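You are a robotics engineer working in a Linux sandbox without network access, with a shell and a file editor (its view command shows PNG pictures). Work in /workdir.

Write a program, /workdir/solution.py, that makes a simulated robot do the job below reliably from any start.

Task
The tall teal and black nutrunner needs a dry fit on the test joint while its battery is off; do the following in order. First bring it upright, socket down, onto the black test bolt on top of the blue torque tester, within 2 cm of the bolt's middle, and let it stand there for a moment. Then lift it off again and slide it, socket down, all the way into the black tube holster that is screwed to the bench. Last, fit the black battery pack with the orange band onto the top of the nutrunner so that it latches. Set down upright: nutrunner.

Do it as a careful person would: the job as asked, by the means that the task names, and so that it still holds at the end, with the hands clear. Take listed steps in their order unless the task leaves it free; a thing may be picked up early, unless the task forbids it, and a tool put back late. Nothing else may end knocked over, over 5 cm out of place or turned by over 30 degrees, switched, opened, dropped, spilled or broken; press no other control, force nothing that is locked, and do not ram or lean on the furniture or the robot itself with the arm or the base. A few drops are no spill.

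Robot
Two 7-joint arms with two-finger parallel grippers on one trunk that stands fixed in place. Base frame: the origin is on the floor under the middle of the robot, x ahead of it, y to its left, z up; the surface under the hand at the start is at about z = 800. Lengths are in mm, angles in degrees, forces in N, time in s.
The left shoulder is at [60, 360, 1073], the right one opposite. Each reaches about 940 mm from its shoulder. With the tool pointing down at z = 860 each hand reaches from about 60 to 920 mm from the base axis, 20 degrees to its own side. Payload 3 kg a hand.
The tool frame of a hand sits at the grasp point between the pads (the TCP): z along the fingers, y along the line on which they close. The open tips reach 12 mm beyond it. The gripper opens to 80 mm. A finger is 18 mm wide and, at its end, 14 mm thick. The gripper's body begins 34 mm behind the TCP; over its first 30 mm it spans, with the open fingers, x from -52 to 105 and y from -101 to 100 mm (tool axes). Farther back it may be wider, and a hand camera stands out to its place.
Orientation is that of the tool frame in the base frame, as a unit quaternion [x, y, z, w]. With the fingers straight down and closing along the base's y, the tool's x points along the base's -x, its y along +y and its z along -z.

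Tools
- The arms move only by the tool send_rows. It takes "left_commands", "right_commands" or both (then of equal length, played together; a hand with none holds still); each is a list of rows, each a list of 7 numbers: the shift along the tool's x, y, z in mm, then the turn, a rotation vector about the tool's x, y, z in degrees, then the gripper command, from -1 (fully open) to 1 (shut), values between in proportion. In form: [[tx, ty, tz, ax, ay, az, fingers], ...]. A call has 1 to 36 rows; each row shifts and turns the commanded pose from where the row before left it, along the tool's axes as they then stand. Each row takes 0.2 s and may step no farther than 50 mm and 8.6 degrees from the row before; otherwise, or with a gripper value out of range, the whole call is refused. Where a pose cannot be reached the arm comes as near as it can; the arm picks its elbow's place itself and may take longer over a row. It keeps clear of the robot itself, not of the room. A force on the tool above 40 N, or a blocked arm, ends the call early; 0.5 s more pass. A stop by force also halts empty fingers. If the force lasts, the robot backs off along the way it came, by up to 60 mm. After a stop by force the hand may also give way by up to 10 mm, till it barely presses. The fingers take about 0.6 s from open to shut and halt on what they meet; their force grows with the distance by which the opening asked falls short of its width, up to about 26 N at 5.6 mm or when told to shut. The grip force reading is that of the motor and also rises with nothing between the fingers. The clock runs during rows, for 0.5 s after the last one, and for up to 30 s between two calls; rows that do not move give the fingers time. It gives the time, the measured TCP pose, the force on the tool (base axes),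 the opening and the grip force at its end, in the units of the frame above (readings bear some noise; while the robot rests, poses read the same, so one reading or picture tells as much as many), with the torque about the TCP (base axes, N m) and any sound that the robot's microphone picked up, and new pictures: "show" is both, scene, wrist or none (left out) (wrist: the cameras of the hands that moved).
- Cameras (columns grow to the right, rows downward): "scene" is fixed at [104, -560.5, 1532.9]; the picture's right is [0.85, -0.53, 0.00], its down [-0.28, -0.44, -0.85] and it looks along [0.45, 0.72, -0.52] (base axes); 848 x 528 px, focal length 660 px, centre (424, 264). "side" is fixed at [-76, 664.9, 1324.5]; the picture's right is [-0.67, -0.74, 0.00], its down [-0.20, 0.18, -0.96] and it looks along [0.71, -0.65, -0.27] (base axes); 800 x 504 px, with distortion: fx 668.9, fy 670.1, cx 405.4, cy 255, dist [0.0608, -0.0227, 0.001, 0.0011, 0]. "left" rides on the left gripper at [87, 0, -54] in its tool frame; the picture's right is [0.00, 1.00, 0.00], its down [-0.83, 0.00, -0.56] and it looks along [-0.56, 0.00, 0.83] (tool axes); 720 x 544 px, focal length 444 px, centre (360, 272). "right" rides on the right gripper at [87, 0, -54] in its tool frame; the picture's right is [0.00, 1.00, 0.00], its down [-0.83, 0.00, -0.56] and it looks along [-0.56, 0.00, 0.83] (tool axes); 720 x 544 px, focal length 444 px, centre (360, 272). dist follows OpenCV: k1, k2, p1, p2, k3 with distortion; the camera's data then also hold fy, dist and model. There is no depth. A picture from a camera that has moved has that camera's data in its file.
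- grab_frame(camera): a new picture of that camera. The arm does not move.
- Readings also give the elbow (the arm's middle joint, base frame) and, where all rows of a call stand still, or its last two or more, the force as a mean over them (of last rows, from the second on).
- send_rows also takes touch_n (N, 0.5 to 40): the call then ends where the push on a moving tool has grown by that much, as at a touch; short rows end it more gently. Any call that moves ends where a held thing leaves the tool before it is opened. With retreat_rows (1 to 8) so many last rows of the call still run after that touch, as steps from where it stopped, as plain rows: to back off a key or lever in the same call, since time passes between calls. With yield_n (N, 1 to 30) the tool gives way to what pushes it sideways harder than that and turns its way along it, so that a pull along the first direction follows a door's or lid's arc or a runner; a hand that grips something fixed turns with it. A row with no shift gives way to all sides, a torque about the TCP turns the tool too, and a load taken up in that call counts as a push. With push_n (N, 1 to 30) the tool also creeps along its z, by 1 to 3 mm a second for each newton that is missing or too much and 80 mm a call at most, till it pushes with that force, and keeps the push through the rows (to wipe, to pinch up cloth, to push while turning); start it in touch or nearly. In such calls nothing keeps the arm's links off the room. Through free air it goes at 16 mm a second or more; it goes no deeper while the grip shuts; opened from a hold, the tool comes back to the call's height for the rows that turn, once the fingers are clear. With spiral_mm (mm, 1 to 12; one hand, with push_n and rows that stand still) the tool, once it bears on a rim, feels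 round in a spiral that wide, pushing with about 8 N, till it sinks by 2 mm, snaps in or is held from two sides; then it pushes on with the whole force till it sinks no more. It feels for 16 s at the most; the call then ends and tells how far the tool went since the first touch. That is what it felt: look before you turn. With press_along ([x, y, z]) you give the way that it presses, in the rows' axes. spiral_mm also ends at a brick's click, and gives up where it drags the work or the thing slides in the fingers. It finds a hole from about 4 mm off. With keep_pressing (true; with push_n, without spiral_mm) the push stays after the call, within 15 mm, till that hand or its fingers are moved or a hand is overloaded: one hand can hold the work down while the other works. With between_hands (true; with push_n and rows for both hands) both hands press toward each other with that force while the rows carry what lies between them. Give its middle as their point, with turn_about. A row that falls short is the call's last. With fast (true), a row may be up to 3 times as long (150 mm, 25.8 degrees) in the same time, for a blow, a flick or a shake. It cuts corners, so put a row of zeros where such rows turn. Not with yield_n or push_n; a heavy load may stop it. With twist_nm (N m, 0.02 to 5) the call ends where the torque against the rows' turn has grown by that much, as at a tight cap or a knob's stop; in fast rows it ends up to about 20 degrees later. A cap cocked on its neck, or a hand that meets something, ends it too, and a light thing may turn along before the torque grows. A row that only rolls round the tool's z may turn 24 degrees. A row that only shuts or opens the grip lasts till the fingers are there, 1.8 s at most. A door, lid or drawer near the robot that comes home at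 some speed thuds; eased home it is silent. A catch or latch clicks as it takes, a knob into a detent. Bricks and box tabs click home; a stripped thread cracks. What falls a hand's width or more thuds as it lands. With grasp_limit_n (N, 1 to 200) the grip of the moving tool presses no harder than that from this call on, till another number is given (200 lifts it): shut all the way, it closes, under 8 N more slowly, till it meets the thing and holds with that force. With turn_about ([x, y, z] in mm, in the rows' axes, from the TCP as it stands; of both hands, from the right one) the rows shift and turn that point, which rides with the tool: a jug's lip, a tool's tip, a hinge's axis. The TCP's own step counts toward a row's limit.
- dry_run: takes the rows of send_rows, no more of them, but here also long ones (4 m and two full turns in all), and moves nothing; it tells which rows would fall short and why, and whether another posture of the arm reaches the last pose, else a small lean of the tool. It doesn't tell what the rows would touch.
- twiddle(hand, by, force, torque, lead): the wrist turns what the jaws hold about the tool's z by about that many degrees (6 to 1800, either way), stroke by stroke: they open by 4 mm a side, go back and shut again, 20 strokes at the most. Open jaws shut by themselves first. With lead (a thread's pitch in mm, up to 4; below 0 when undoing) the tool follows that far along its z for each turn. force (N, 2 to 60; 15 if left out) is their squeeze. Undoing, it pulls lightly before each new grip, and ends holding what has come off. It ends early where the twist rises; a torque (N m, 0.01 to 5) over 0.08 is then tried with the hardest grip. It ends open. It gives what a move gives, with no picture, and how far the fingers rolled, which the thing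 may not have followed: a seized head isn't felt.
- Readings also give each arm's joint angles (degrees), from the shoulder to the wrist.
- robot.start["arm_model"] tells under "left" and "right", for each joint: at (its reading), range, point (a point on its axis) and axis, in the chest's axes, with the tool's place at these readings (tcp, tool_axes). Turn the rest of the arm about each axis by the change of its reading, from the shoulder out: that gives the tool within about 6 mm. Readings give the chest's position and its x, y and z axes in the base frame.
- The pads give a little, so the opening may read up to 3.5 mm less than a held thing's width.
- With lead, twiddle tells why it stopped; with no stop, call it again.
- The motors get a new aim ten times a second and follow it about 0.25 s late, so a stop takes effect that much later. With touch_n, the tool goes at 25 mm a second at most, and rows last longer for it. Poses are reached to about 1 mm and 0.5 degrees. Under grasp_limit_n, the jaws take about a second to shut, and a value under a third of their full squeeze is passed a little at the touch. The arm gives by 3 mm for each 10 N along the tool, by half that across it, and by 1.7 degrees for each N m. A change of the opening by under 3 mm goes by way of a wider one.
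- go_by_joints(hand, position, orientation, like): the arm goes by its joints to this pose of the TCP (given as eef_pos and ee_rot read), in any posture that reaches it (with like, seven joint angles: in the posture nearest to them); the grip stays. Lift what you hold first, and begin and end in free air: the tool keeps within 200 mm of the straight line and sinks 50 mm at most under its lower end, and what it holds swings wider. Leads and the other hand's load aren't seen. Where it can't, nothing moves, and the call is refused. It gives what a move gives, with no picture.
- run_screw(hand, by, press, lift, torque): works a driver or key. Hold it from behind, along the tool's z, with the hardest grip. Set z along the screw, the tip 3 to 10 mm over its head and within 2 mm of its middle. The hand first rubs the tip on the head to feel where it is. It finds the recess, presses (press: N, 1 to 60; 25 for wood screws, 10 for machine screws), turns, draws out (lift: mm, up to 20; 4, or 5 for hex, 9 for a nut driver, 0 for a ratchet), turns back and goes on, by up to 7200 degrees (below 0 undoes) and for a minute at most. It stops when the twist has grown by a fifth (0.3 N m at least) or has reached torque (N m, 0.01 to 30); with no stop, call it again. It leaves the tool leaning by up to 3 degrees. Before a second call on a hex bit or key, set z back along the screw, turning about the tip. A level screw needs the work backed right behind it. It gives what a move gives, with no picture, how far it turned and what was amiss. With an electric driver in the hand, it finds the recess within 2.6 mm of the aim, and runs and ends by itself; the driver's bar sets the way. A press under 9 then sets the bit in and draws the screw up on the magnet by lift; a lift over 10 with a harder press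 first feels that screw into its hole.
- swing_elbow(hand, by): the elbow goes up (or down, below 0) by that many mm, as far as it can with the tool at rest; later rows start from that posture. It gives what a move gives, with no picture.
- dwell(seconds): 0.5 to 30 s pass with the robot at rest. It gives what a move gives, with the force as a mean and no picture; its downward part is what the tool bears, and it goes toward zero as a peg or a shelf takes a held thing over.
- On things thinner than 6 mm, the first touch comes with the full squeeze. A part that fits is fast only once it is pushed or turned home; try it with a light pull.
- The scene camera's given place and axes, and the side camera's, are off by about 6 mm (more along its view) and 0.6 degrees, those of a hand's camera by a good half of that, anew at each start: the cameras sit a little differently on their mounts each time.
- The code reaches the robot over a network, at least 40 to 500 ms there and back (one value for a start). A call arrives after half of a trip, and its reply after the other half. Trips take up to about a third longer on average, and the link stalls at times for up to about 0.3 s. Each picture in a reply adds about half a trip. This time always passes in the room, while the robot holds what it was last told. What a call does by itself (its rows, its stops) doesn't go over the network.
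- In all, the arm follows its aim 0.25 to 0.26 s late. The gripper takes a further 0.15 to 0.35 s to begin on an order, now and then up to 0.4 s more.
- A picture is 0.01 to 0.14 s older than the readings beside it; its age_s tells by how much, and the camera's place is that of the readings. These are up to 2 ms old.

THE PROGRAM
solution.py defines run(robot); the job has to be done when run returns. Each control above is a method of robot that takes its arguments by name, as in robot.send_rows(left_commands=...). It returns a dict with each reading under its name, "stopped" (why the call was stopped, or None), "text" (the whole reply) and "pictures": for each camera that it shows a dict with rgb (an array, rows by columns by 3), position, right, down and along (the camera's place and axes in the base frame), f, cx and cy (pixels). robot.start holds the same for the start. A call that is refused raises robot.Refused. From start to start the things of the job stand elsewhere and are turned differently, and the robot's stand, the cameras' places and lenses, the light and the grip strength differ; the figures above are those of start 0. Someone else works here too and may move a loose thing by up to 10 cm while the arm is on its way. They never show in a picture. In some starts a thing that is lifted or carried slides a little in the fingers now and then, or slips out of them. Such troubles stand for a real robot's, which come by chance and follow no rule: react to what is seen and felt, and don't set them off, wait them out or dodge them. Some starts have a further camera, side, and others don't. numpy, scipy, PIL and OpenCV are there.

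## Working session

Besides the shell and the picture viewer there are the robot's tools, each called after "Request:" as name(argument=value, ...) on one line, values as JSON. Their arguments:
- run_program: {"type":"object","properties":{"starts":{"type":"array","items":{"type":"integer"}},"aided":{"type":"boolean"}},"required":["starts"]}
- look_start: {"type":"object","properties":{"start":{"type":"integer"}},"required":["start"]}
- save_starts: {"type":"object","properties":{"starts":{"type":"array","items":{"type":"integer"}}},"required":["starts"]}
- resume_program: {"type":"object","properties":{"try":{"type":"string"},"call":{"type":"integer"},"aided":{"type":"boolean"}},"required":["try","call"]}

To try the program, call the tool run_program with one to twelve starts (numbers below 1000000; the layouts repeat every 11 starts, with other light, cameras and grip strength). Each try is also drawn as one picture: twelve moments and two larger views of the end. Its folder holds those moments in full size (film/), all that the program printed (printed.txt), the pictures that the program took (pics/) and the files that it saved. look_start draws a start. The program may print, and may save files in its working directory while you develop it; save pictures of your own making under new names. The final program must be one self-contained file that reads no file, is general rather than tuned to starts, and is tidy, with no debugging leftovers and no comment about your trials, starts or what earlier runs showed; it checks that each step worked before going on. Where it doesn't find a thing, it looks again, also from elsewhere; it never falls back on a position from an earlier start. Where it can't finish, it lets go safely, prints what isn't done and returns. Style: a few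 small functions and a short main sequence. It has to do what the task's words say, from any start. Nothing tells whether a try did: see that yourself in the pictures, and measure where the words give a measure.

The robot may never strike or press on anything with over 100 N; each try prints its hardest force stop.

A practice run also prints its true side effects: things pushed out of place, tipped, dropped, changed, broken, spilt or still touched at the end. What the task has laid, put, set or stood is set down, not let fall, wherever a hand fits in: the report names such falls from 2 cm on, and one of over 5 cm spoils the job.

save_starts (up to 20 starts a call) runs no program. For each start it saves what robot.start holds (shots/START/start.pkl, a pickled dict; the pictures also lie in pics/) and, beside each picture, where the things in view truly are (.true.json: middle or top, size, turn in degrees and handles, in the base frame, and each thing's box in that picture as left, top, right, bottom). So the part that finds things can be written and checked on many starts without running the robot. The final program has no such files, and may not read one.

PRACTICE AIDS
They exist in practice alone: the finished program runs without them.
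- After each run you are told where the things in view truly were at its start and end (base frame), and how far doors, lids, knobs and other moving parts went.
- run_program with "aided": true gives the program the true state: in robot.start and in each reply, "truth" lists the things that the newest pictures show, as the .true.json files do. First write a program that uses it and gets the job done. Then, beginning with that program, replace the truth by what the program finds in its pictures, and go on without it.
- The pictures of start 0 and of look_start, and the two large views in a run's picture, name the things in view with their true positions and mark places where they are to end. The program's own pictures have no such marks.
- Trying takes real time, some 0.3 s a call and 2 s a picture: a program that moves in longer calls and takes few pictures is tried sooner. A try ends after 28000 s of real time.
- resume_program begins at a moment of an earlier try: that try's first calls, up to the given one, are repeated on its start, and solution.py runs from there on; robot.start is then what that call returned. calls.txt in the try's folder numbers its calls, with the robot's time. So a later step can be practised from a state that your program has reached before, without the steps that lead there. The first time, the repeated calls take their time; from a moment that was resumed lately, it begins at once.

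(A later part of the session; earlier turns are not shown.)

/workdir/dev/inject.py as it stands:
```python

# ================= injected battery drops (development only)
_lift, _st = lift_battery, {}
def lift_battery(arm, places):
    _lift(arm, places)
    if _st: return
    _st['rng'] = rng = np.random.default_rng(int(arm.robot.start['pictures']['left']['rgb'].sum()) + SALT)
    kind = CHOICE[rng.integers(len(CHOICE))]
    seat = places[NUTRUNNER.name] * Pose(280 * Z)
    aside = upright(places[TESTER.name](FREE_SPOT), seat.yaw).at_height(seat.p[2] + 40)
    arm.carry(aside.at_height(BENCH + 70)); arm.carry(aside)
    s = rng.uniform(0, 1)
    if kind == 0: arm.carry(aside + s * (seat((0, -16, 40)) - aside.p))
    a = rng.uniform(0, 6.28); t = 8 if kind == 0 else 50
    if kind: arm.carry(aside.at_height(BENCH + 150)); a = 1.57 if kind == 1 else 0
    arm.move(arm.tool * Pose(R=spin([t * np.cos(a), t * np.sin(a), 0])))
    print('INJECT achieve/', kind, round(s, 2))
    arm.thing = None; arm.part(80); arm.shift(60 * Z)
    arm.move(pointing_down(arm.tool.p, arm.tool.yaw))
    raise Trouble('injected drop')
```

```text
truly, parts that move: direction switch slides from 0 (shut) to 12 (open) mm: 0 at the start, 0 to 0.1 on the way, 0 at the end; nutrunner trigger slides from 0 (shut) to 6 (open) mm: -0 at the start, -0 to -0 on the way, -0 at the end; pallet switch turns from 0 (shut) to 90 (open) degrees: 0 at the start, 0 to 0 on the way, 0 at the end; emergency stop button slides from 0 (shut) to 8 (open) mm: 0 at the start, 0 to 0 on the way, 0 at the end; left nest clamp turns from 0 (shut) to 100 (open) degrees: 0 at the start, 0 to 0 on the way, 0 at the end; slide switch turns from 0 (shut) to 90 (open) degrees: 0 at the start, 0 to 0 on the way, 0 at the end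; test bolt turns from 0 (shut) to 790 (open) degrees: 0 at the start, 0 to 0 on the way, 0 at the end; scanner trigger slides from 0 (shut) to 4 (open) mm: -0 at the start, -0 to -0 on the way, -0 at the end
                                                                                                                                                                                                                                                                                                                                                                                                                                                                                                                                                                                                                                                                                                                                                                                                                                                                                                                                                                                                                                                                                                                                                                                                                                                                                                                                                                                                                                                                                                                                                                                                                                                                                                                                                                                                                                                                                                                                                                                                                                                                                                                                                                                                                                                                               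                                                                                                                                                                                                                                                                                                            RETURNED

start 40: the program ran to its end; ended at 426 s after 164 calls; force stops 0; side effects: none; picture: runs/043_start40/film.png
truly, at the start (base frame, mm): cordless nutrunner middle [444.0, 192.0, 940.0], turned -100.0 degrees; torque tester middle [680.0, 75.0, 826.0], turned -90.0 degrees; tool holster top [720.0, 220.0, 812.0], turned -90.0 degrees; direction switch middle [433.0, 164.0, 1062.0], slid to 0.0 (shut 0.0, open 12.0); nutrunner trigger middle [471.0, 187.0, 1000.0], slid to -0.0 (shut 0.0, open 6.0); pallet switch middle [675.0, 405.0, 882.0], turned to 0.0 degrees (shut 0.0, open 90.0); slide switch middle [675.0, 495.0, 882.0], turned to 0.0 degrees (shut 0.0, open 90.0); emergency stop button middle [770.0, 390.0, 898.0], slid to 0.0 (shut 0.0, open 8.0); clamp switch middle [675.0, 585.0, 882.0], turned to 0.0 degrees (shut 0.0, open 90.0); reset button middle [765.0, 495.0, 876.0], slid to -0.0 (shut 0.0, open 4.0)
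truly, at the end (base frame, mm): cordless nutrunner middle [720.0, 221.0, 954.0], turned -23.0 degrees; torque tester middle [680.0, 75.0, 826.0], turned -90.0 degrees; tool holster top [720.0, 220.0, 812.0], turned -90.0 degrees; battery pack middle [721.0, 224.0, 1120.0], turned -22.0 degrees; direction switch middle [746.0, 206.0, 1076.0], slid to 0.0 (shut 0.0, open 12.0); nutrunner trigger middle [731.0, 247.0, 1014.0], slid to -0.0 (shut 0.0, open 6.0); left nest clamp middle [705.0, -319.0, 882.0], turned to 0.0 degrees (shut 0.0, open 100.0); seat pan middle [729.0, -560.0, 843.0], turned -90.0 degrees; alignment pin middle [645.0, -250.0, 827.0], turned -70.0 degrees; pallet switch middle [675.0, 405.0, 882.0], turned to 0.0 degrees (shut 0.0, open 90.0); alignment pin middle [645.0, -215.0, 827.0], turned -90.0 degrees; emergency stop button middle [770.0, 390.0, 898.0], slid to 0.0 (shut 0.0, open 8.0); test bolt middle [700.0, 75.0, 856.0], turned to 0.0 degrees (shut 0.0, open 790.0); right nest clamp middle [705.0, -801.0, 882.0], turned to 0.0 degrees (shut 0.0, open 100.0)
truly, parts that move: direction switch slides from 0 (shut) to 12 (open) mm: 0 at the start, 0 to 0.2 on the way, 0 at the end; nutrunner trigger slides from 0 (shut) to 6 (open) mm: -0 at the start, -0 to -0 on the way, -0 at the end; pallet switch turns from 0 (shut) to 90 (open) degrees: 0 at the start, 0 to 0 on the way, 0 at the end; slide switch turns from 0 (shut) to 90 (open) degrees: 0 at the start, 0 to 0 on the way, 0 at the end; emergency stop button slides from 0 (shut) to 8 (open) mm: 0 at the start, 0 to 0 on the way, 0 at the end; clamp switch turns from 0 (shut) to 90 (open) degrees: 0 at the start, 0 to 0 on the way, 0 at the end; reset button slides from 0 (shut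) to 4 (open) mm: -0 at the start, -0 to -0 on the way, -0 at the end; left nest clamp turns from 0 (shut) to 100 (open) degrees: 0 at the start, 0 to 0 on the way, 0 at the end
                                                                                                                                                                                                                                                                                                                                                                                                                                                                                                                                                                                                                                                                                                                                                                                                                                                                                                                                                                                                                                                                                                                                                                                                                                                                                                                                                                                                                                                                                                                                                                                                                                                                                                                                                                                                                                                                                                                                                                                                                                                                                                                                                                                                                                                                                                              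                                                                                                                                                                                                                                                                             RETURNED
```

```bash
cd /workdir; python dev/brief.py 043 700
```

```text
== 043_start33 RETURNED ['619.5'] hold62 p6 p0 p0 p0 hold62 p-1 p1 hold50 INJ  2 0.48 [491s #34] battery is not where it was seen. [521s #36] battery is not where it was seen. [552s #38] battery is not where it was seen. [582s #40] battery is not where it was seen. [612s #42] battery is not where it was seen. [619s #42] Not done: latch the battery onto the N.
== 043_start34 RETURNED ['596.9'] hold61 p6 p6 p0 p0 hold61 p6 p34 p0 p1 hold49 INJ  2 0.06 hold61 down hold50 SNAP
== 043_start35 RETURNED ['516.1'] hold61 p6 p0 hold62 p33 p0 p0 hold49 INJ  0 0.64 [371s #30] battery is not where it was seen. [406s #33] battery is not where it was seen. [441s #36] battery is not where it was seen. [475s #39] battery is not where it was seen. [510s #42] battery is not where it was seen. [516s #42] Not done: latch the battery onto the N.
== 043_start36 RETURNED ['875.4'] hold62 p0 p6 p0 p6 p0 hold62 p-5 p-1 hold50 INJ  0 0.03 hold49 SLIP fit_battery/carry/move [547s #41] battery slipped out of the left hand. hold49 SLIP fit_battery/carry/move [620s #47] battery slipped out of the left hand. hold49 SLIP fit_battery/carry/move [686s #53] battery slipped out of the left hand. hold50 SLIP fit_battery/carry/move [754s #59] battery slipped out of the left hand. hold49 SNAP
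== 043_start37 RETURNED ['475.6'] hold62 p6 p6 p6 p0 hold61 p-8 p-1 hold50 INJ  1 0.42 hold50 SNAP
== 043_start38 RETURNED ['473.4'] hold61 p0 hold61 p-1 p9 p-2 hold49 SLIP fit_battery/lift_battery/ca [356s #27] battery slipped out of the left hand. hold50 SNAP
== 043_start39 RETURNED ['708.7'] hold62 [89s #6] left hand did not get where it was sent. down hold62 [204s #12] N slipped out of the left hand. down hold62 p6 p0 hold61 p0 p2 hold50 SLIP fit_battery/lift_battery/ca [593s #40] battery slipped out of the left hand. hold50 SNAP
== 043_start40 RETURNED ['425.7'] hold61 p5 p-1 hold62 p-8 p-2 hold50 SLIP fit_battery/lift_battery/ca [314s #26] battery slipped out of the left hand. hold50 SNAP
```

```bash
cd /workdir; ls; ls dev; wc -l dev/*.py; cat dev/build.sh; cat dev/vision.py
```

```text
__pycache__
dev
pics
runs
shots
solution.py
start0
aided.py
base.py
bench.py
brief.py
build.sh
cal_test.py
dims.py
dims2.py
e1.py
e2.py
e3.py
e4.py
e5.py
e6.py
e7.py
e8.py
ed.py
ik.py
inject.py
lg.sh
m0.py
mont.py
motion.py
motion_old.py
motion_v2.py
motion_v3.py
motion_v4.py
motion_v5.py
near.py
ortho.py
shots.py
state.py
summ.py
t1.py
t2.py
tail.py
vision.py
vision_v2.py
vision_v3.py
vision_v4.py
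vision_v5.py
vt.py
x1.py
x2.py
x3.py
x4.py
x5.py
x6.py
   118 dev/aided.py
    63 dev/base.py
    18 dev/bench.py
    18 dev/brief.py
    39 dev/cal_test.py
    81 dev/dims.py
    47 dev/dims2.py
    23 dev/e1.py
    20 dev/e2.py
    25 dev/e3.py
    11 dev/e4.py
    17 dev/e5.py
    16 dev/e6.py
    14 dev/e7.py
    11 dev/e8.py
     9 dev/ed.py
    23 dev/ik.py
    20 dev/inject.py
     2 dev/m0.py
     8 dev/mont.py
   506 dev/motion.py
   359 dev/motion_old.py
   426 dev/motion_v2.py
   449 dev/motion_v3.py
   501 dev/motion_v4.py
   522 dev/motion_v5.py
    24 dev/near.py
    15 dev/ortho.py
     3 dev/shots.py
     5 dev/state.py
    17 dev/summ.py
    19 dev/t1.py
    13 dev/t2.py
    40 dev/tail.py
   387 dev/vision.py
   368 dev/vision_v2.py
   387 dev/vision_v3.py
   387 dev/vision_v4.py
   407 dev/vision_v5.py
    42 dev/vt.py
    16 dev/x1.py
    25 dev/x2.py
     8 dev/x3.py
    19 dev/x4.py
    21 dev/x5.py
    20 dev/x6.py
  5569 total
cd /workdir; cat dev/vision.py dev/motion.py dev/tail.py > solution.py
if [ -n "$1" ]; then echo "SALT, ALL_VIEWS, CHOICE = 0, 0, range(8); $1" >> solution.py; cat dev/inject.py >> solution.py; fi
python -c "import solution"
"""Dry-fit the nutrunner on the test bolt, holster it and latch its battery on.

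The left arm does the job. Things are found by fitting outline models to the
pictures of its hand camera. Lengths are in mm, angles in degrees, forces in N.
"""
from collections import namedtuple
from contextlib import suppress
from itertools import product

import cv2
import numpy as np
from scipy.spatial.transform import Rotation

X, Y, Z = np.eye(3)
CAMERA_AT = (87, 0, -54)            # a hand's camera, in its tool frame
SHOULDERS = {"left": (60, 360, 1073), "right": (60, -360, 1073)}
BENCH = 800
TRAVEL = 1170                       # a height of the hand that clears the standing nutrunner
ON_BOLT, IN_HOLSTER = 54.7, 15.5    # heights of the seated nutrunner's foot over the bench
FREE_SPOT = (-20, -185, 0)          # bare bench, in the tester's frame
PARKING = (560, -480, 1130), 15, 90  # place, yaw and lean of the idle right hand
POSTURE = [20, 10, 0, 135, 135, 60, -155]  # joint angles that hold the right hand level, its camera underneath
# Place, yaw and lean of the hand: to look over the bench, and to look at the fixtures from round their middle.
LOOKOUTS = [((420, 140, 1390), 0, -20), ((650, 120, 1270), -180, -20), ((620, 60, 1200), -10, -15),
            ((450, -40, 1280), -30, -20), ((540, 330, 1260), 0, -20)]
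SIDES = [((-110, 20, 365), -15, -15), ((-10, 105, 360), -90, -10), ((-95, -135, 355), 55, 0)]
# Offsets, ever farther out, at which to try a fit.
PROBES = [0.5 * k ** 0.5 * np.array([np.cos(2.4 * k), np.sin(2.4 * k)]) for k in (0, *range(20))]
# Slacks: how far a fitted pose may be expected to shift along and turn about each axis.
LEVEL = np.array([20, 20, 3, 0.01, 0.01, 20])
IN_HAND = np.array([5, 5, 5, 5, 5, 4])
SLIDE = np.array([5, 5, 10, 8, 8, 10])
MOUNT = np.array([3, 3, 3, 0.35, 0.35, 0.35])


# ---------------------------------------------------------------- geometry

def turn(axes, *angles):
    return Rotation.from_euler(axes, np.squeeze(angles), degrees=True).as_matrix()


def spin(vector):
    return Rotation.from_rotvec(vector, degrees=True).as_matrix()


def wrap(angle, middle=0.0, span=360.0):
    return (angle - middle + span / 2) % span - span / 2 + middle


def bearing(vector):
    return np.degrees(np.arctan2(vector[1], vector[0]))


class Pose:
    """A place p and axes R; call it to carry points out of its frame."""

    def __init__(self, p=(0, 0, 0), R=np.eye(3)):
        self.p, self.R = np.array(p, float), R

    def __call__(self, points):
        return np.asarray(points) @ self.R.T + self.p

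    def __mul__(self, other):
        return Pose(self(other.p), self.R @ other.R)

    def __add__(self, shift):
        return Pose(self.p + shift, self.R)

    def at_height(self, z):
        return self + (z - self.p[2]) * Z

    def inverse(self):
        return Pose(-self.p @ self.R, self.R.T)

    @property
    def rotation(self):
        return Rotation.from_matrix(self.R).as_rotvec(degrees=True)

    @property
    def yaw(self):
        return bearing(self.R[:, 1]) - 90

    @property
    def tilt(self):
        return np.degrees(np.arccos(np.clip(self.R[2, 2], -1, 1)))


def upright(p, yaw):
    return Pose(p, turn("Z", yaw))


def pointing_down(p, yaw, lean=0.0):
    """A pose of the hand; its fingers lean toward the yaw, and its camera is on the other side."""
    return Pose(p, turn("ZY", yaw, 180 - lean))


def heading(p, side="left"):
    return bearing(np.subtract(p, SHOULDERS[side]))


def carried(p):
    """The nutrunner's pose at a place, with its trigger turned away from the right hand."""
    return upright(p, heading(p, "right") - 65)


def overreach(hand, side="left"):
    """The shift by which a hand lies beyond the arm's stretch, if at all; the right hand's is along its fingers."""
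    shoulder = hand.inverse()(SHOULDERS[side])
    span = hand(turn("Z", bearing(shoulder)) @ (88, 0, -207)) - SHOULDERS[side]
    excess = span * max(1 - 708 / np.linalg.norm(span), 0)
    return excess if side == "left" else 1.2 * np.linalg.norm(excess) * hand.R[:, 2]


# ---------------------------------------------------------------- shapes

def lathe(*profile, at=(0, 0)):
    """Points of a round part, from (radius, height) pairs."""
    a = np.linspace(0, 2 * np.pi, 40, endpoint=False)
    return np.vstack([np.c_[at[0] + r * np.cos(a), at[1] + r * np.sin(a), 0 * a + z] for r, z in profile])


def block(x, y, z, rounding=0.0):
    """Points of a box with rounded edges, from its three spans."""
    ball = np.array([d for d in product((-1, -0.4, 0, 0.4, 1), repeat=3) if max(map(abs, d)) == 1])
    ball = rounding * ball / np.linalg.norm(ball, axis=1, keepdims=True)
    middle, half = np.mean([x, y, z], axis=1), np.ptp([x, y, z], axis=1) / 2 - rounding
    corners = [middle + half * s + ball[(ball * s >= 0).all(axis=1)] for s in product((-1, 1), repeat=3)]
    return np.unique(np.vstack(corners), axis=0)


def standing(*heights):
    return [upright((BENCH + height) * Z, yaw) for height in heights for yaw in range(0, 360, 20)]


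def lying(middle, height, tilt, roll=0):
    """Postures all round of a tilted thing whose middle is at a height over the bench."""
    return [posture * Pose(R=turn("YZ", tilt, roll)) * Pose(-middle * Z) for posture in standing(height)]


def grips(at, yaws, lean):
    return [pointing_down(at, yaw, lean) for yaw in yaws]


# A thing is a set of convex parts round the middle of its foot; a part hides those of its own and of lower layers.
# Colours are relative to the bench top. A thing is looked for in its postures, and turned by each of its yaws.
Part = namedtuple("Part", "layer colour points")
Thing = namedtuple("Thing", "name anchor postures parts grasps yaws", defaults=[(), [0]])
BLACK, DARK, GREY, PALE = [(level,) * 3 for level in (0.17, 0.45, 0.66, 1)]
TEAL, ORANGE, BLUE = (0.27, 0.38, 0.39), (0.75, 0.35, 0.19), (0.39, 0.53, 0.71)

# The nutrunner's trigger and contact plate are on its +y side, the direction switch on its +x side.
# The left hand holds it by the head; the right one makes a loose collar round the handle.
HEAD_GRASP, COLLAR = pointing_down((0, 1, 260), 0, 6), pointing_down(190 * Z, 90, 90)
NUTRUNNER = Thing("nutrunner", (0, 0, 240), standing(0, IN_HOLSTER, ON_BOLT), [
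    Part(0, BLACK, lathe((11.7, 0), (11.7, 33))),
    Part(0, BLACK, lathe((13.2, 33), (13.2, 92))),
    Part(1, GREY, lathe((14.2, 92), (21.8, 104.2), (22.9, 139.3))),
    Part(2, BLACK, lathe((20.2, 146.3), (22, 190), (19.4, 244))),
    Part(2, ORANGE, block((-7.7, 7.7), (20, 32.2), (178.3, 222), 4)),
    Part(3, TEAL, block((-24.8, 24.8), (-30.9, 30.6), (244.5, 280), 7.1)),
    Part(3, TEAL, block((-16.6, 16.6), (31, 34.2), (271.7, 289.5))),
    Part(3, ORANGE, block((25, 33.8), (-13, 1), (255, 268.4), 2))],
    [HEAD_GRASP], [0, 180])
# The battery's contacts are on its +y end.
CASE = block((-24.9, 24.9), (-30.9, 30.9), (0, 52), 6)
BATTERY = Thing("battery", (0, 0, 40), standing(0), [
    Part(0, BLACK, CASE.clip(max=(50, 50, 38.5))),
    Part(1, ORANGE, block((-25.4, 25.4), (-31.4, 31.4), (36.5, 42.5), 2.4)),
    Part(2, BLACK, CASE.clip(min=(-50, -50, 41.7)))],
    grips(28 * Z, (90, 270), 0) + grips(28 * Z, range(0, 360, 90), 15))
TIPPED = BATTERY._replace(postures=lying(26, 25, 90) + lying(26, 31, 90, 90) + lying(26, 26, 180),
                          grasps=grips(28 * Z, (90, 180), -70) + grips(28 * Z, [90], -160))
# The tester's frame lies under its test bolt.
TESTER = Thing("torque tester", (0, -20, 40), standing(0), [
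    Part(0, BLUE, block((-54.8, 54.8), (-79.9, 39.8), (0, 40), 4.3)),
    Part(1, PALE, block((-35, 35), (-68.1, -42.1), (40, 40.5))),
    Part(1, DARK, lathe((19.6, 40), (19.6, 51.2), (18.6, 52.2)))])
HOLSTER = Thing("holster", (0, 0, 20), standing(0), [
    Part(0, DARK, block((-49.8, 49.8), (-49.8, 49.8), (0, 7.5))),
    *[Part(1, PALE, lathe((6.2, 7.5), (6.2, 8.5), (4.5, 11), at=at)) for at in product((-38, 38), repeat=2)],
    Part(2, BLACK, lathe((21.4, 7.5), (21.4, 93.7)))])
FINGER = np.vstack([block((-11, 11), (-3, 17), (0, 15)), block((-13, 13), (0, 32), (-34, -25))])


# ---------------------------------------------------------------- vision

Sighting = namedtuple("Sighting", "support likeness thing pose")


def features(rgb):
    """Darkness and two hues of colours that are relative to the bench top."""
    r, g, b = np.moveaxis(np.asarray(rgb, np.float32), -1, 0)
    light = (r + g + b) / 3
    return np.stack([np.maximum(0.85 - light, 0), *[1.2 * (c - g) / (light + 0.15) for c in (r, b)]], -1)


def fill(image, pixels, value):
    cv2.fillConvexPoly(image, cv2.convexHull(np.round(8 * pixels).astype(np.int32)), value, shift=3)


class View:
    """A picture of the hand camera, with the camera's corrected pose."""

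    def __init__(self, picture, mount, tool):
        axes = np.c_[picture["right"], picture["down"], picture["along"]]
        self.camera = Pose(tool(CAMERA_AT), Rotation.from_matrix(axes).as_matrix()) * mount
        self.f, self.centre = picture["f"], np.array([picture["cx"], picture["cy"]]) - 0.5
        self.rgb = picture["rgb"].astype(np.float32)
        light = self.rgb.mean(axis=2)
        low, high = np.percentile(light, [65, 90])
        self.rgb /= np.median(self.rgb[(light >= low) & (light <= high)], axis=0) + 1
        self.soft, self.small = cv2.GaussianBlur(self.rgb, (0, 0), 0.8), {}
        self.clear = np.ones(light.shape, np.uint8)

    def project(self, points):
        local = self.camera.inverse()(points)
        return self.centre + self.f * local[..., :2] / np.maximum(local[..., 2:], 10)

    def onto(self, pixel, z):
        """The point at height z that a pixel shows."""
        ray = self.camera.R @ np.r_[(pixel - self.centre) / self.f, 1]
        return self.camera.p + ray * (z - self.camera.p[2]) / min(ray[2], -0.05)

    def shrunk(self, zoom):
        """The picture's features at a smaller size, and as a fourth channel where it is clear."""
        if zoom not in self.small:
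            full = np.dstack([features(self.rgb) * self.clear[..., None], self.clear])
            self.small[zoom] = cv2.resize(full, None, fx=zoom, fy=zoom, interpolation=cv2.INTER_AREA)
        return self.small[zoom]

    def hide(self, points):
        fill(self.clear, self.project(points), 0)


def sample(image, pixels):
    return cv2.remap(image, pixels.astype(np.float32), None, cv2.INTER_LINEAR)


def outline(view, thing, pose):
    """Points on the visible outlines of a thing's parts, and their normals in the picture."""
    rims = []
    for part in thing.parts:
        points = pose(part.points)
        pixels = view.project(points)
        ring = cv2.convexHull(pixels.astype(np.float32), returnPoints=False)[:, 0]
        ring = np.r_[ring, ring[0]]
        sides = np.diff(pixels[ring], axis=0)
        lengths = np.linalg.norm(sides, axis=1) + 1e-9
        normals = sides[:, ::-1] * (1, -1) / lengths[:, None]
        rims.append((part, points[ring], lengths, normals, (normals * pixels[ring[:-1]]).sum(axis=1)))
    found = []
    for part, corners, lengths, normals, _ in rims:
        marks = np.r_[0, np.cumsum(lengths)]
        steps = np.linspace(0, marks[-1], int(np.clip(marks[-1] / 3, 8, 160)), endpoint=False)
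        points = np.stack([np.interp(steps, marks, c) for c in corners.T], axis=1)
        pixels = view.project(points)
        seen = sample(view.clear, pixels[None])[0] > 0
        for other, _, _, walls, offsets in rims:
            if other is not part and other.layer >= part.layer:
                seen &= (pixels @ walls.T - offsets).max(axis=1) > 1
        found.append(np.c_[points, normals[np.searchsorted(marks, steps, "right") - 1]][seen])
    return np.hsplit(np.vstack(found), [3])


def edges(view, points, normals, reach):
    """For outline points, the distance in pixels to an edge within about reach mm, and how clear it is."""
    width = np.clip(reach * view.f / np.linalg.norm(points - view.camera.p, axis=1), 2, 30)[:, None]
    steps = np.arange(-2 * np.ceil(width.max()), 2 * np.ceil(width.max()) + 0.1, 0.5)
    pixels = view.project(points)[:, None] + steps[:, None] * normals[:, None]
    along = normals[:, None, ::-1] * (1, -1)
    colours = sum(sample(view.soft, pixels + k * along) for k in (-1.5, 0, 1.5)) / 3
    slope = np.linalg.norm(np.gradient(colours, 0.5, axis=1), axis=2)
    contrast = slope / (colours.mean(axis=2) + 0.15) * cv2.erode(sample(view.clear, pixels), np.ones((1, 7)))
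    peak = (slope > np.roll(slope, 1, axis=1)) & (slope >= np.roll(slope, -1, axis=1))
    merit = peak * np.minimum(contrast, 0.6) * np.exp(-(steps / width) ** 2)
    row, best = np.arange(len(points)), merit[:, 1:-1].argmax(axis=1) + 1
    before, at, after = (slope[row, best + k] for k in (-1, 0, 1))
    fine = np.clip(0.25 * (after - before) / np.maximum(2 * at - before - after, 1e-6), -0.25, 0.25)
    return steps[best] + fine, np.clip(contrast[row, best] / 0.15 - 0.25, 0, 1), width[:, 0]


def edge_terms(view, thing, pose, reach):
    """Edge distances, their weights and scales, and their slopes by the thing's and the camera's pose."""
    points, normals = outline(view, thing, pose)
    if not len(points):
        return np.zeros((0, 15))
    local = view.camera.inverse()(points)
    slope = np.c_[normals, -(normals * local[:, :2]).sum(axis=1) / local[:, 2]] * view.f / local[:, 2:]
    outer = slope @ view.camera.R.T
    return np.c_[np.transpose(edges(view, points, normals, reach)),
                 outer, np.radians(np.cross(points - pose(thing.anchor), outer)),
                 -slope, -np.radians(np.cross(local, slope))]


def fit(views, things, poses, slack, mount_slack=np.zeros(6), reaches=(6, 4, 2.5, 1.5, 1, 0.7)):
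    """Fit the things' outlines to the views. Slack is how far each may shift and turn.

    Returns their poses and the correction of the camera's mount, which the views take on.
    """
    poses, mount = list(poses), Pose()
    slack = np.r_[np.tile(slack, len(things)), mount_slack]
    moved = np.zeros(len(slack))
    for reach in reaches:
        rows = []
        for view, (k, thing) in product(views, enumerate(things)):
            terms = edge_terms(view, thing, poses[k], reach)
            rows.append(np.c_[terms[:, :3], np.kron(np.eye(len(things))[k], terms[:, 3:9]), terms[:, 9:]])
        rows = np.vstack(rows)
        (miss, clear, width), slopes, step = rows[:, :3].T, rows[:, 3:] * slack, 0 * moved
        for scale in (1, 0.6, 0.4, 0.3):
            weighted = slopes.T * clear / (1 + ((miss - slopes @ step) / (scale * width)) ** 2) / width ** 2
            step = np.linalg.solve(weighted @ slopes + np.eye(len(slack)), weighted @ miss - moved)
        moved += step
        *changes, camera = [Pose(d[:3], spin(d[3:])) for d in (step * slack).reshape(-1, 6)]
        for k, change in enumerate(changes):
            pivot = poses[k](things[k].anchor)
            poses[k] = change * (poses[k] + -pivot) + pivot
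        mount = mount * camera
        for view in views:
            view.camera = view.camera * camera
    return poses, mount


def support(view, thing, pose):
    """The share of a thing's visible outline that lies on edges of the picture."""
    miss, clear, width = edge_terms(view, thing, pose, 1)[:, :3].T
    return (np.sqrt(clear) * (abs(miss) < 0.5 * width)).sum() / max(len(miss), 45)


def match(view, thing, pose, radius):
    """Slide a drawing of the thing over the picture, up to radius pixels; the likeness and the best pose."""
    anchor = pose(thing.anchor)
    zoom = 1 / np.clip(np.round(3.5 * view.f / np.linalg.norm(anchor - view.camera.p)), 2, 8)
    shapes = [(view.project(pose(part.points)) + 0.5) * zoom - 0.5 for part in thing.parts]
    corner = np.floor(np.vstack(shapes).min(axis=0)).clip(-60, 400) - 5
    size = (np.vstack(shapes).max(axis=0) - corner + 6).clip(12, 300).astype(int)
    drawing, inside = np.zeros((*size[::-1], 3), np.float32), np.zeros(size[::-1], np.float32)
    for part, shape in zip(thing.parts, shapes):
        fill(drawing, shape - corner, features(part.colour).tolist())
        fill(inside, shape - corner, 1)
    margin = int(radius * zoom)
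    patch = cv2.warpAffine(view.shrunk(zoom), np.c_[np.eye(2), margin - corner], tuple(size + 2 * margin))
    weight = cv2.dilate(inside, np.ones((7, 7))) * (1 if radius else patch[..., 3])
    drawing[..., 0] -= (weight * drawing[..., 0]).sum() / (weight.sum() + 1)
    drawing *= weight[..., None]
    common, square, light = (cv2.matchTemplate(a, b, cv2.TM_CCORR) for a, b in (
        (patch[..., :3], drawing), ((patch[..., :3] ** 2).sum(axis=2), weight), (patch[..., 0], weight)))
    likeness = 2 * common / (square - light ** 2 / (weight.sum() + 1) + (drawing ** 2).sum() + 1)
    _, best, _, place = cv2.minMaxLoc(likeness)
    pixel = view.project(anchor) + (np.array(place) - margin) / zoom
    return best, pose + (view.onto(pixel, anchor[2]) - anchor)


def sighting(view, thing, guess, slack):
    """The fit from a guess, rated by its outline and by its colours."""
    (pose,), _ = fit([view], [thing], [guess], slack)
    return Sighting(support(view, thing, pose), match(view, thing, pose, 0)[0], thing, pose)


def best_of(sightings):
    return max(sightings, key=lambda s: s.support + s.likeness, default=Sighting(0, 0, None, None))


def best_fit(view, guesses, least_likeness):
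    """The best fit from any of the guesses (thing, pose), as such a pair; None if none is convincing."""
    best = best_of(sighting(view, thing, guess * upright(0 * Z, yaw), LEVEL) for thing, guess in guesses for yaw in thing.yaws)
    DEBUG('fit', *([best.thing.name, best.support, best.likeness, best.pose] if best.thing else []))
    return (best.thing, best.pose) if best.support > 0.6 and best.likeness > least_likeness else None


def refind(view, thing, pose):
    """Look for a thing close to where it should be."""
    return best_fit(view, [(thing, pose), (thing, match(view, thing, pose, 30)[1])], 0.3)


def search(view, *things):
    """Look all over a picture for one of the things."""
    guesses = []
    for thing in things:
        matches = []
        for pixel in product(range(60, 720, 120), range(54, 544, 109)):
            if 200 < view.onto(pixel, BENCH)[0] < 1000:
                anchors = [posture(thing.anchor) for posture in thing.postures]
                poses = [posture + (view.onto(pixel, a[2]) - a) for posture, a in zip(thing.postures, anchors)]
                matches += sorted((match(view, thing, pose, 63) for pose in poses), key=lambda m: -m[0])[:4]
        guesses += [(thing, pose) for _, pose in sorted(matches, key=lambda m: -m[0]) if abs(pose.p[1] - 150) < 550][:16]
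    return best_fit(view, guesses, 0.42)
```

```bash
cd /workdir; cat dev/motion.py
```

```text
# ---------------------------------------------------------------- the arm

class Trouble(Exception):
    """A step has not worked."""


class Line:
    """A hand's straight way to a pose; call it with a share of the way. The wrist turns as its range allows."""

    def __init__(self, arm, goal):
        before, after = (wrap(pose.yaw, heading(pose.p, arm.name) - 45) for pose in (arm.tool, goal))
        self.start, self.shift, self.yaw = arm.tool, goal.p - arm.tool.p, after - before
        self.rest = Pose(R=arm.tool.R.T @ turn("Z", -self.yaw) @ goal.R).rotation

    def __call__(self, share):
        return Pose(self.start.p + share * self.shift, turn("Z", share * self.yaw) @ self.start.R @ spin(share * self.rest))

    def steps(self, step):
        return max(np.linalg.norm(self.shift) / step, (abs(self.yaw) + np.linalg.norm(self.rest)) / 8.2)


class Arm:
    """One arm, the mount of its camera, and the thing it holds with that thing's pose in the hand.

    With a station, a pose on the other arm's load, the hand goes along with that load.
    """

    def __init__(self, robot, name):
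        self.robot, self.name, self.reply = robot, name, robot.start
        self.grip, self.mount = -1.0, Pose()
        self.other = self.station = self.thing = self.held = None
        self.snapped = False

    def read(self, key):
        return np.array(self.reply[f"{self.name}_{key}"], float)

    @property
    def tool(self):
        return Pose(self.read("eef_pos"), Rotation.from_quat(self.read("ee_rot")).as_matrix())

    @property
    def load(self):
        return self.tool * self.held

    def finger(self, side):
        return self.tool((FINGER + Y * self.read("finger_gap") / 2) * (1, side, 1))

    def rows(self, way):
        """The commands that lead the hand through some poses."""
        steps = [a.inverse() * b for a, b in zip([self.tool, *way], way)]
        return {f"{self.name}_commands": [np.r_[step.p, step.rotation, self.grip].round(4).tolist() for step in steps]}

    def call(self, control, **arguments):
        try:
            self.reply = self.other.reply = control(**arguments)
        except self.robot.Refused as refusal:
            raise Trouble(f"a move was refused ({refusal})") from None

    def send(self, **arguments):
        self.call(self.robot.send_rows, **arguments)
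        self.snapped |= "heard: snap" in self.reply["text"]
        if self.thing and (self.read("finger_gap") < 20 or "left the tool" in self.reply["text"]):
            lost, self.thing = self.thing, None
            raise Trouble(f"the {lost.name} slipped out of the {self.name} hand")

    def move(self, goal, step=40.0, **options):
        """Go straight to a pose; False if a touch that the options ask for ended the move."""
        lines, commands = {self: Line(self, goal)}, {}
        if self.thing and self.other.station:
            lines[self.other] = Line(self.other, goal * self.held * self.other.station)
        steps, ramp = max(line.steps(step) for line in lines.values()), [0.15, 0.4, 0.7] * (step > 5)
        if steps > 30:
            return self.move(lines[self](0.5), step, **options) and self.move(goal, step, **options)
        shares = np.cumsum([*ramp, *[1] * max(int(steps + 1 - 2 * sum(ramp)), 1), *ramp[::-1], 0, 0])
        for arm, line in lines.items():
            commands |= arm.rows([pose + -overreach(pose, arm.name) for pose in map(line, shares / shares[-1])])
        self.send(**commands, **options)
        if "out of reach" in self.reply["text"] or self.reply["stopped"] and not options:
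            raise Trouble(f"the {self.name} hand did not get where it was sent")
        return not self.reply["stopped"]

    def swing(self, goal):
        """Go to a pose by the joints."""
        self.call(self.robot.go_by_joints, hand=self.name, like=POSTURE,
                  position=goal.p.tolist(), orientation=Rotation.from_matrix(goal.R).as_quat().tolist())

    def shift(self, by, step=25.0, **options):
        return self.move(self.tool + by, step, **options)

    def carry(self, goal, step=25.0, **options):
        return self.move(goal * self.held.inverse(), step, **options)

    def wait(self, rows, **options):
        self.send(**self.rows([self.tool] * rows), **options)

    def force(self):
        self.wait(4)
        return self.read("mean force")

    def part(self, gap):
        self.grip = max(1 - gap / 40, -1)
        self.wait(4)

    def hold(self, thing, pose):
        """Shut the fingers on a thing; whether they met it."""
        self.grip = 1
        self.wait(5, grasp_limit_n=200)
        if self.read("finger_gap") > 35:
            self.thing, self.held = thing, self.tool.inverse() * pose
        return bool(self.thing)

    def open(self, gap):
        """Ease the squeeze off first, so that the pads do not flick what they held."""
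        for force in (12, 5, 2):
            self.wait(3, grasp_limit_n=force)
        self.thing = None
        self.part(self.read("finger_gap") + 4.5)
        self.part(gap)

    def look(self):
        self.wait(1, show="wrist")
        view = View(self.reply["pictures"][self.name], self.mount, self.tool)
        for finger in [self.finger(-1), self.finger(1)] + [self.other.finger(1)] * bool(self.station or self.other.station):
            view.hide(finger)
        return view


# ---------------------------------------------------------------- finding things

def lookouts(arm):
    """Views over the bench, from one place after another."""
    for lookout in LOOKOUTS:
        arm.move(pointing_down(*lookout))
        yield arm.look()


def find(arm, *things):
    """Look over the bench for one of the things; returns it and its pose."""
    for view in lookouts(arm):
        if found := search(view, *things):
            return found
    raise Trouble(f"the {things[0].name} is not to be seen")


def look_round(arm, places):
    """find the torque tester and the holster"""
    withdraw(arm.other)
    fixtures, views = [TESTER, HOLSTER], []
    for view in lookouts(arm):
        views.append(view)
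        for thing in (NUTRUNNER, *fixtures):
            if thing.name not in places and (found := search(view, thing)):
                places[thing.name] = found[1]
        if all(thing.name in places for thing in fixtures):
            break
    else:
        raise Trouble("the tester or the holster is not to be seen")
    poses = [places.pop(thing.name) for thing in fixtures]
    for offset, yaw, lean in SIDES:
        arm.move(pointing_down((poses[0].p + poses[1].p) / 2 + offset, yaw, lean))
        views.append(arm.look())
    if NUTRUNNER.name in places:
        for view, part in product(views, NUTRUNNER.parts):
            view.hide(places[NUTRUNNER.name](part.points * (1.15, 1.15, 1)))
    poses, mount = fit(views, fixtures, poses, LEVEL, MOUNT)
    for thing, pose in zip(fixtures, poses):
        DEBUG('cal', thing.name, pose, np.array([100 * support(view, thing, pose) for view in views]).round())
        if sum(support(view, thing, pose) > 0.7 for view in views) < 2:
            raise Trouble(f"the views of the {thing.name} do not agree")
        places[thing.name] = pose
    arm.mount = arm.mount * mount


def look_near(view, thing, pose):
    """Measure a thing at the fingers, where it may have slid or turned from a pose."""
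    chance, pivot, best = np.random.default_rng(0), pose(thing.anchor), sighting(view, thing, pose, IN_HAND)
    for k in range(250):
        if best.support > 0.81 - k / 2000:
            break
        start, spread = (best.pose, chance.random() ** 1.5) if k % 2 else (pose, chance.random() ** 0.5)
        guesses = [Pose(pivot + d[:3], spin(d[3:])) * (start + -pivot) for d in chance.normal(0, spread * SLIDE, (4, 6))]
        guess = max(guesses, key=lambda guess: match(view, thing, guess, 0)[0])
        best = best_of([best, sighting(view, thing, guess, IN_HAND)])
    DEBUG('near', best.support, k, best.pose)
    if best.support < 0.6:
        raise Trouble(f"the {thing.name} is not to be seen at the fingers")
    return best.pose


def look_at_load(arm):
    """Measure how the held thing sits in the fingers; returns how far its foot has shifted there."""
    left = arm if arm.name == "left" else arm.other
    before, seen = arm.held, look_near(left.look(), arm.thing, arm.load)
    arm.held = arm.tool.inverse() * seen
    DEBUG('held', arm.held.p, np.linalg.norm(arm.held.p - before.p))
    return np.linalg.norm(arm.held.p - before.p)


def see_at(arm, thing, home):
    """Measure a thing that has been let go at home."""
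    pose = look_near(arm.look(), thing, home)
    if np.linalg.norm(pose.p - home.p) > 8:
        raise Trouble(f"the {thing.name} is not where it was put")
    return pose


# ---------------------------------------------------------------- handling

def rise(arm):
    """Open the fingers wide and lift the hand clear."""
    arm.part(80)
    arm.move(arm.tool.at_height(max(arm.tool.p[2], TRAVEL)), 25)


def on_bare_bench(pose, places):
    """Whether a place lies between the robot and the fixtures."""
    return places[TESTER.name].inverse()(pose.p)[1] < -105


def grasps(thing, pose, places):
    """The grasps on a thing that the hand reaches from above; first those upright and clear of the holster."""
    post = places[HOLSTER.name](np.linspace(0 * Z, 295 * Z))

    def merit(grasp):
        hand = pose * grasp
        room = np.linalg.norm((abs(hand.inverse()(post) - (26, 0, -170)) - (79, 101, 136)).clip(0), axis=1).min()
        return min(room, 40) + hand.tilt / 10 - abs(wrap(hand.yaw - heading(hand.p) + 20)) / 180

    return sorted((grasp for grasp in thing.grasps if (pose * grasp).tilt > 130), key=merit, reverse=True)


def reach_for(arm, thing, pose, grasp):
    """Come down round a thing in stages, aiming anew at each, and shut the fingers; whether they hold it."""
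    arm.move((pose * grasp).at_height(TRAVEL))
    if thing is not NUTRUNNER:
        arm.move(pose * grasp + 220 * Z, 6, touch_n=3)
    for height in (55, 0) if thing is NUTRUNNER else (150, 80, 0):
        found = refind(arm.look(), thing, pose)
        if not found:
            raise Trouble(f"the {thing.name} is not where it was seen")
        pose = found[1]
        for goal in (pose * grasp).at_height(arm.tool.p[2]), pose * grasp + height * Z:
            if not arm.move(goal, 6, touch_n=3):
                return False
    return arm.hold(thing, pose)


def take_hold(arm, places, thing, pose):
    """Grip a thing by the first grasp that the hand has room for."""
    for grasp in grasps(thing, pose, places):
        if reach_for(arm, thing, pose, grasp):
            return
        rise(arm)
    raise Trouble(f"the {thing.name} could not be grasped")


def let_go(arm, gap=80):
    """Give the held thing's weight to what is under it, and open gently."""
    for _ in range(6):
        if arm.force()[2] > -2:
            break
        arm.shift(-0.8 * Z, 1)
    arm.open(gap)


def put_down(arm, places):
    """Set the held thing down on the bare bench, upright if the grasp allows it."""
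    spot = places[TESTER.name](FREE_SPOT)
    if arm.thing is TIPPED:  # The hand cannot lie level this low; the battery rocks the last few degrees by itself.
        hand = pointing_down(spot + 70 * Z, -90, -55)
    else:
        yaw = carried(spot).yaw if arm.other.station else -60 - arm.held.inverse().yaw
        hand = upright(spot + 25 * Z, yaw) * arm.held.inverse()
    for pose in (arm.tool.at_height(hand.p[2] + 90), hand + 90 * Z, hand):
        arm.move(pose, 25)
    if arm.thing is NUTRUNNER:
        with suppress(Trouble):
            bring(arm, upright(arm.load.p, arm.load.yaw))
    arm.shift(-80 * Z, 2.5, touch_n=3)
    let_go(arm)
    arm.shift(-70 * arm.tool.R[:, 2], 8)
    rise(arm)


def bring(arm, goal):
    """Carry the held thing to a pose, making up for any shift in the fingers."""
    arm.carry(goal)
    for _ in range(3):
        shifted = look_at_load(arm)
        arm.carry(goal)
        if shifted < 1.5:
            return


def lower_into(arm, home, clearance):
    """Lower the nutrunner to home; where it catches on an edge, lift it and try just beside."""
    for offset in PROBES:
        bring(arm, home + (*offset, clearance))
        arm.shift(-(clearance + 6) * Z, 1.5, touch_n=4)
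        DEBUG('probe', arm.load.p - home.p)
        if arm.load.p[2] < home.p[2] + 3:
            return
    raise Trouble("the nutrunner's socket does not go in")


# ---------------------------------------------------------------- the job

def post(guard, collar):
    """Put the right hand's fingers loosely round the nutrunner, so that its head cannot fall through."""
    try:
        guard.swing(collar * Pose(-110 * Z) + 20 * Z)
    except Trouble:
        return print("The right hand cannot get at the nutrunner; the left one carries it alone.")
    guard.station = COLLAR
    guard.move(collar * Pose(-55 * Z), 25)
    guard.move(collar, 8)
    guard.part(46)


def withdraw(guard):
    guard.part(80)
    if guard.station:
        guard.station = None
        guard.shift(-110 * guard.tool.R[:, 2], 15)
    guard.swing(pointing_down(*PARKING))


def catch(arm, places):
    """Shut the guard's fingers on the nutrunner that has dropped into them, and stand it on the bench."""
    guard = arm.other
    if guard.hold(NUTRUNNER, guard.tool * COLLAR.inverse() + -38 * Z):
        guard.station, arm.station = None, HEAD_GRASP + 60 * Z
        try:
            arm.shift(25 * Z, 8)
            arm.part(80)
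            put_down(guard, places)
        finally:
            guard.station, arm.station, guard.thing = COLLAR, None, None


def lift_nutrunner(arm, places):
    """Grip the nutrunner, turn it where it stands, and lift it with the right hand as a guard."""
    take_hold(arm, places, NUTRUNNER, places.pop(NUTRUNNER.name, None) or find(arm, NUTRUNNER)[1])
    if abs(wrap(arm.load.yaw - carried(arm.load.p).yaw)) > 4:
        arm.carry(carried(arm.load.p))
    look_at_load(arm)
    post(arm.other, arm.load * COLLAR)
    bring(arm, arm.load.at_height(BENCH + 110))


def stands_free(arm, home):
    """Let the nutrunner go between the guard's loose fingers; take hold again if it leans on them."""
    arm.other.part(58)
    let_go(arm, 74)
    with suppress(Trouble):
        if see_at(arm, NUTRUNNER, home).tilt < 0.7:
            return True
    arm.other.part(46)
    if not arm.hold(NUTRUNNER, home):
        raise Trouble("the nutrunner has tipped out of the hand")
    return False


def stand_on_bolt(arm, home):
    """Seat the nutrunner on the bolt, anew till it stands there by itself."""
    for _ in range(6):
        lower_into(arm, home, 12)
        if stands_free(arm, home):
            return
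        look_at_load(arm)
        arm.carry(Pose(arm.load.p, home.R), 3)
        arm.other.part(46)
        arm.shift(20 * Z, 8)
    raise Trouble("the nutrunner will not stand on the bolt")


def dry_fit(arm, places):
    """stand the nutrunner on the test bolt"""
    home = carried(places[TESTER.name](ON_BOLT * Z))
    lift_nutrunner(arm, places)
    bring(arm, home + 45 * Z)
    stand_on_bolt(arm, home)
    withdraw(arm.other)
    rise(arm)
    arm.robot.dwell(seconds=3)
    places[NUTRUNNER.name] = see_at(arm, NUTRUNNER, home)


def slide_home(arm, home):
    """Feel the nutrunner's wider shaft into the tube and push it down to the bottom."""
    for _ in range(6):
        arm.wait(10, push_n=4, spiral_mm=4, press_along=(-Z @ arm.tool.R).tolist())
        look_at_load(arm)
        DEBUG('probe', arm.load.p - home.p)
        if arm.load.p[2] < home.p[2] + 4:
            return
        arm.carry(home.at_height(arm.load.p[2] + 3), 3)
    raise Trouble("the nutrunner does not go all the way into the holster")


def holster(arm, places):
    """slide the nutrunner into the holster"""
    home = carried(places[HOLSTER.name](IN_HOLSTER * Z))
    lift_nutrunner(arm, places)
    bring(arm, home * Pose((0, -50, 92)))
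    lower_into(arm, home + 44 * Z, 44)
    withdraw(arm.other)
    slide_home(arm, home)
    let_go(arm)
    rise(arm)
    places[NUTRUNNER.name] = see_at(arm, NUTRUNNER, home)


def contacts_reversed(view, pose):
    """Whether the battery's gold contacts are on its -y end, going by the end that faces the camera."""
    end = 31 * np.sign(pose.inverse()(view.camera.p)[1])
    r, g, b = sample(view.soft, view.project(pose(list(product(range(-16, 17), [end], range(2, 8)))))[None])[0].T
    DEBUG('gold', np.percentile((r - b) / (g + 0.15), 80), end)
    return (np.percentile((r - b) / (g + 0.15), 80) > 0.12) == (end < 0)


def latch(arm, seat):
    """Set the battery on the head and slide it against the contact plate till it snaps in or holds against a pull."""
    arm.snapped = False
    for side in (0, 0, 1.5, -1.5):
        bring(arm, seat * Pose((side, -16, 22)))
        for push, force in ((-30 * Z, 2), (30 * seat.R[:, 1], 5), (-6 * Z, 5)):
            arm.shift(push, 1.5, touch_n=force)
            if arm.snapped:
                return
        arm.shift(10 * Z, 3)
        if arm.force()[2] < -8:
            return arm.shift(-15 * Z, 1.5, touch_n=4)
    raise Trouble("the battery does not latch")


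def lift_battery(arm, places):
    """Lift the battery and see which end has the contacts; if it has tipped over, stand it up first."""
    for _ in range(4):
        take_hold(arm, places, *find(arm, BATTERY, TIPPED))
        if arm.thing is BATTERY:
            break
        put_down(arm, places)
    else:
        raise Trouble("the battery will not stand up")
    arm.shift(25 * Z, 8)
    look_at_load(arm)
    if contacts_reversed(arm.look(), arm.load):
        arm.held = arm.held * upright(0 * Z, 180)


def fit_battery(arm, places):
    """latch the battery onto the nutrunner"""
    seat = places[NUTRUNNER.name] * Pose(280 * Z)
    aside = upright(places[TESTER.name](FREE_SPOT), seat.yaw).at_height(seat.p[2] + 40)
    lift_battery(arm, places)
    height = BENCH + 60 if on_bare_bench(arm.load, places) else aside.p[2]
    for pose in (arm.load.at_height(height), aside.at_height(height), aside, seat * Pose((0, -16, 40))):
        arm.carry(pose)
    look_at_load(arm)
    latch(arm, seat)
    let_go(arm)
    rise(arm)
    see_at(arm, BATTERY, seat)
    arm.shift((-150, 0, 60))


def clear_hand(arm, places):
    """Set down whatever is held, open the fingers and lift the hand clear."""
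    for _ in range(2):
        with suppress(Trouble):
            if arm.thing:
                put_down(arm, places)
                withdraw(arm.other)
        with suppress(Trouble):
            if arm.other.station and not arm.thing:
                catch(arm, places)
        with suppress(Trouble):
            if arm.other.station:
                withdraw(arm.other)
    with suppress(Trouble):
        rise(arm)


def achieve(step, arm, places):
    """Do a step, beginning it anew after any trouble; whether it is done."""
    for _ in range(6):
        try:
            step(arm, places)
            return True
        except Trouble as trouble:
            print(f"Trouble: {trouble}.")
        clear_hand(arm, places)
    return False


def run(robot):
    arm, guard, places = Arm(robot, "left"), Arm(robot, "right"), {}
    arm.other, guard.other = guard, arm
    steps = [look_round, dry_fit, holster, fit_battery]
    while steps and achieve(steps[0], arm, places):
        steps.pop(0)
    for step in steps:
        print(f"Not done: {step.__doc__}.")
```

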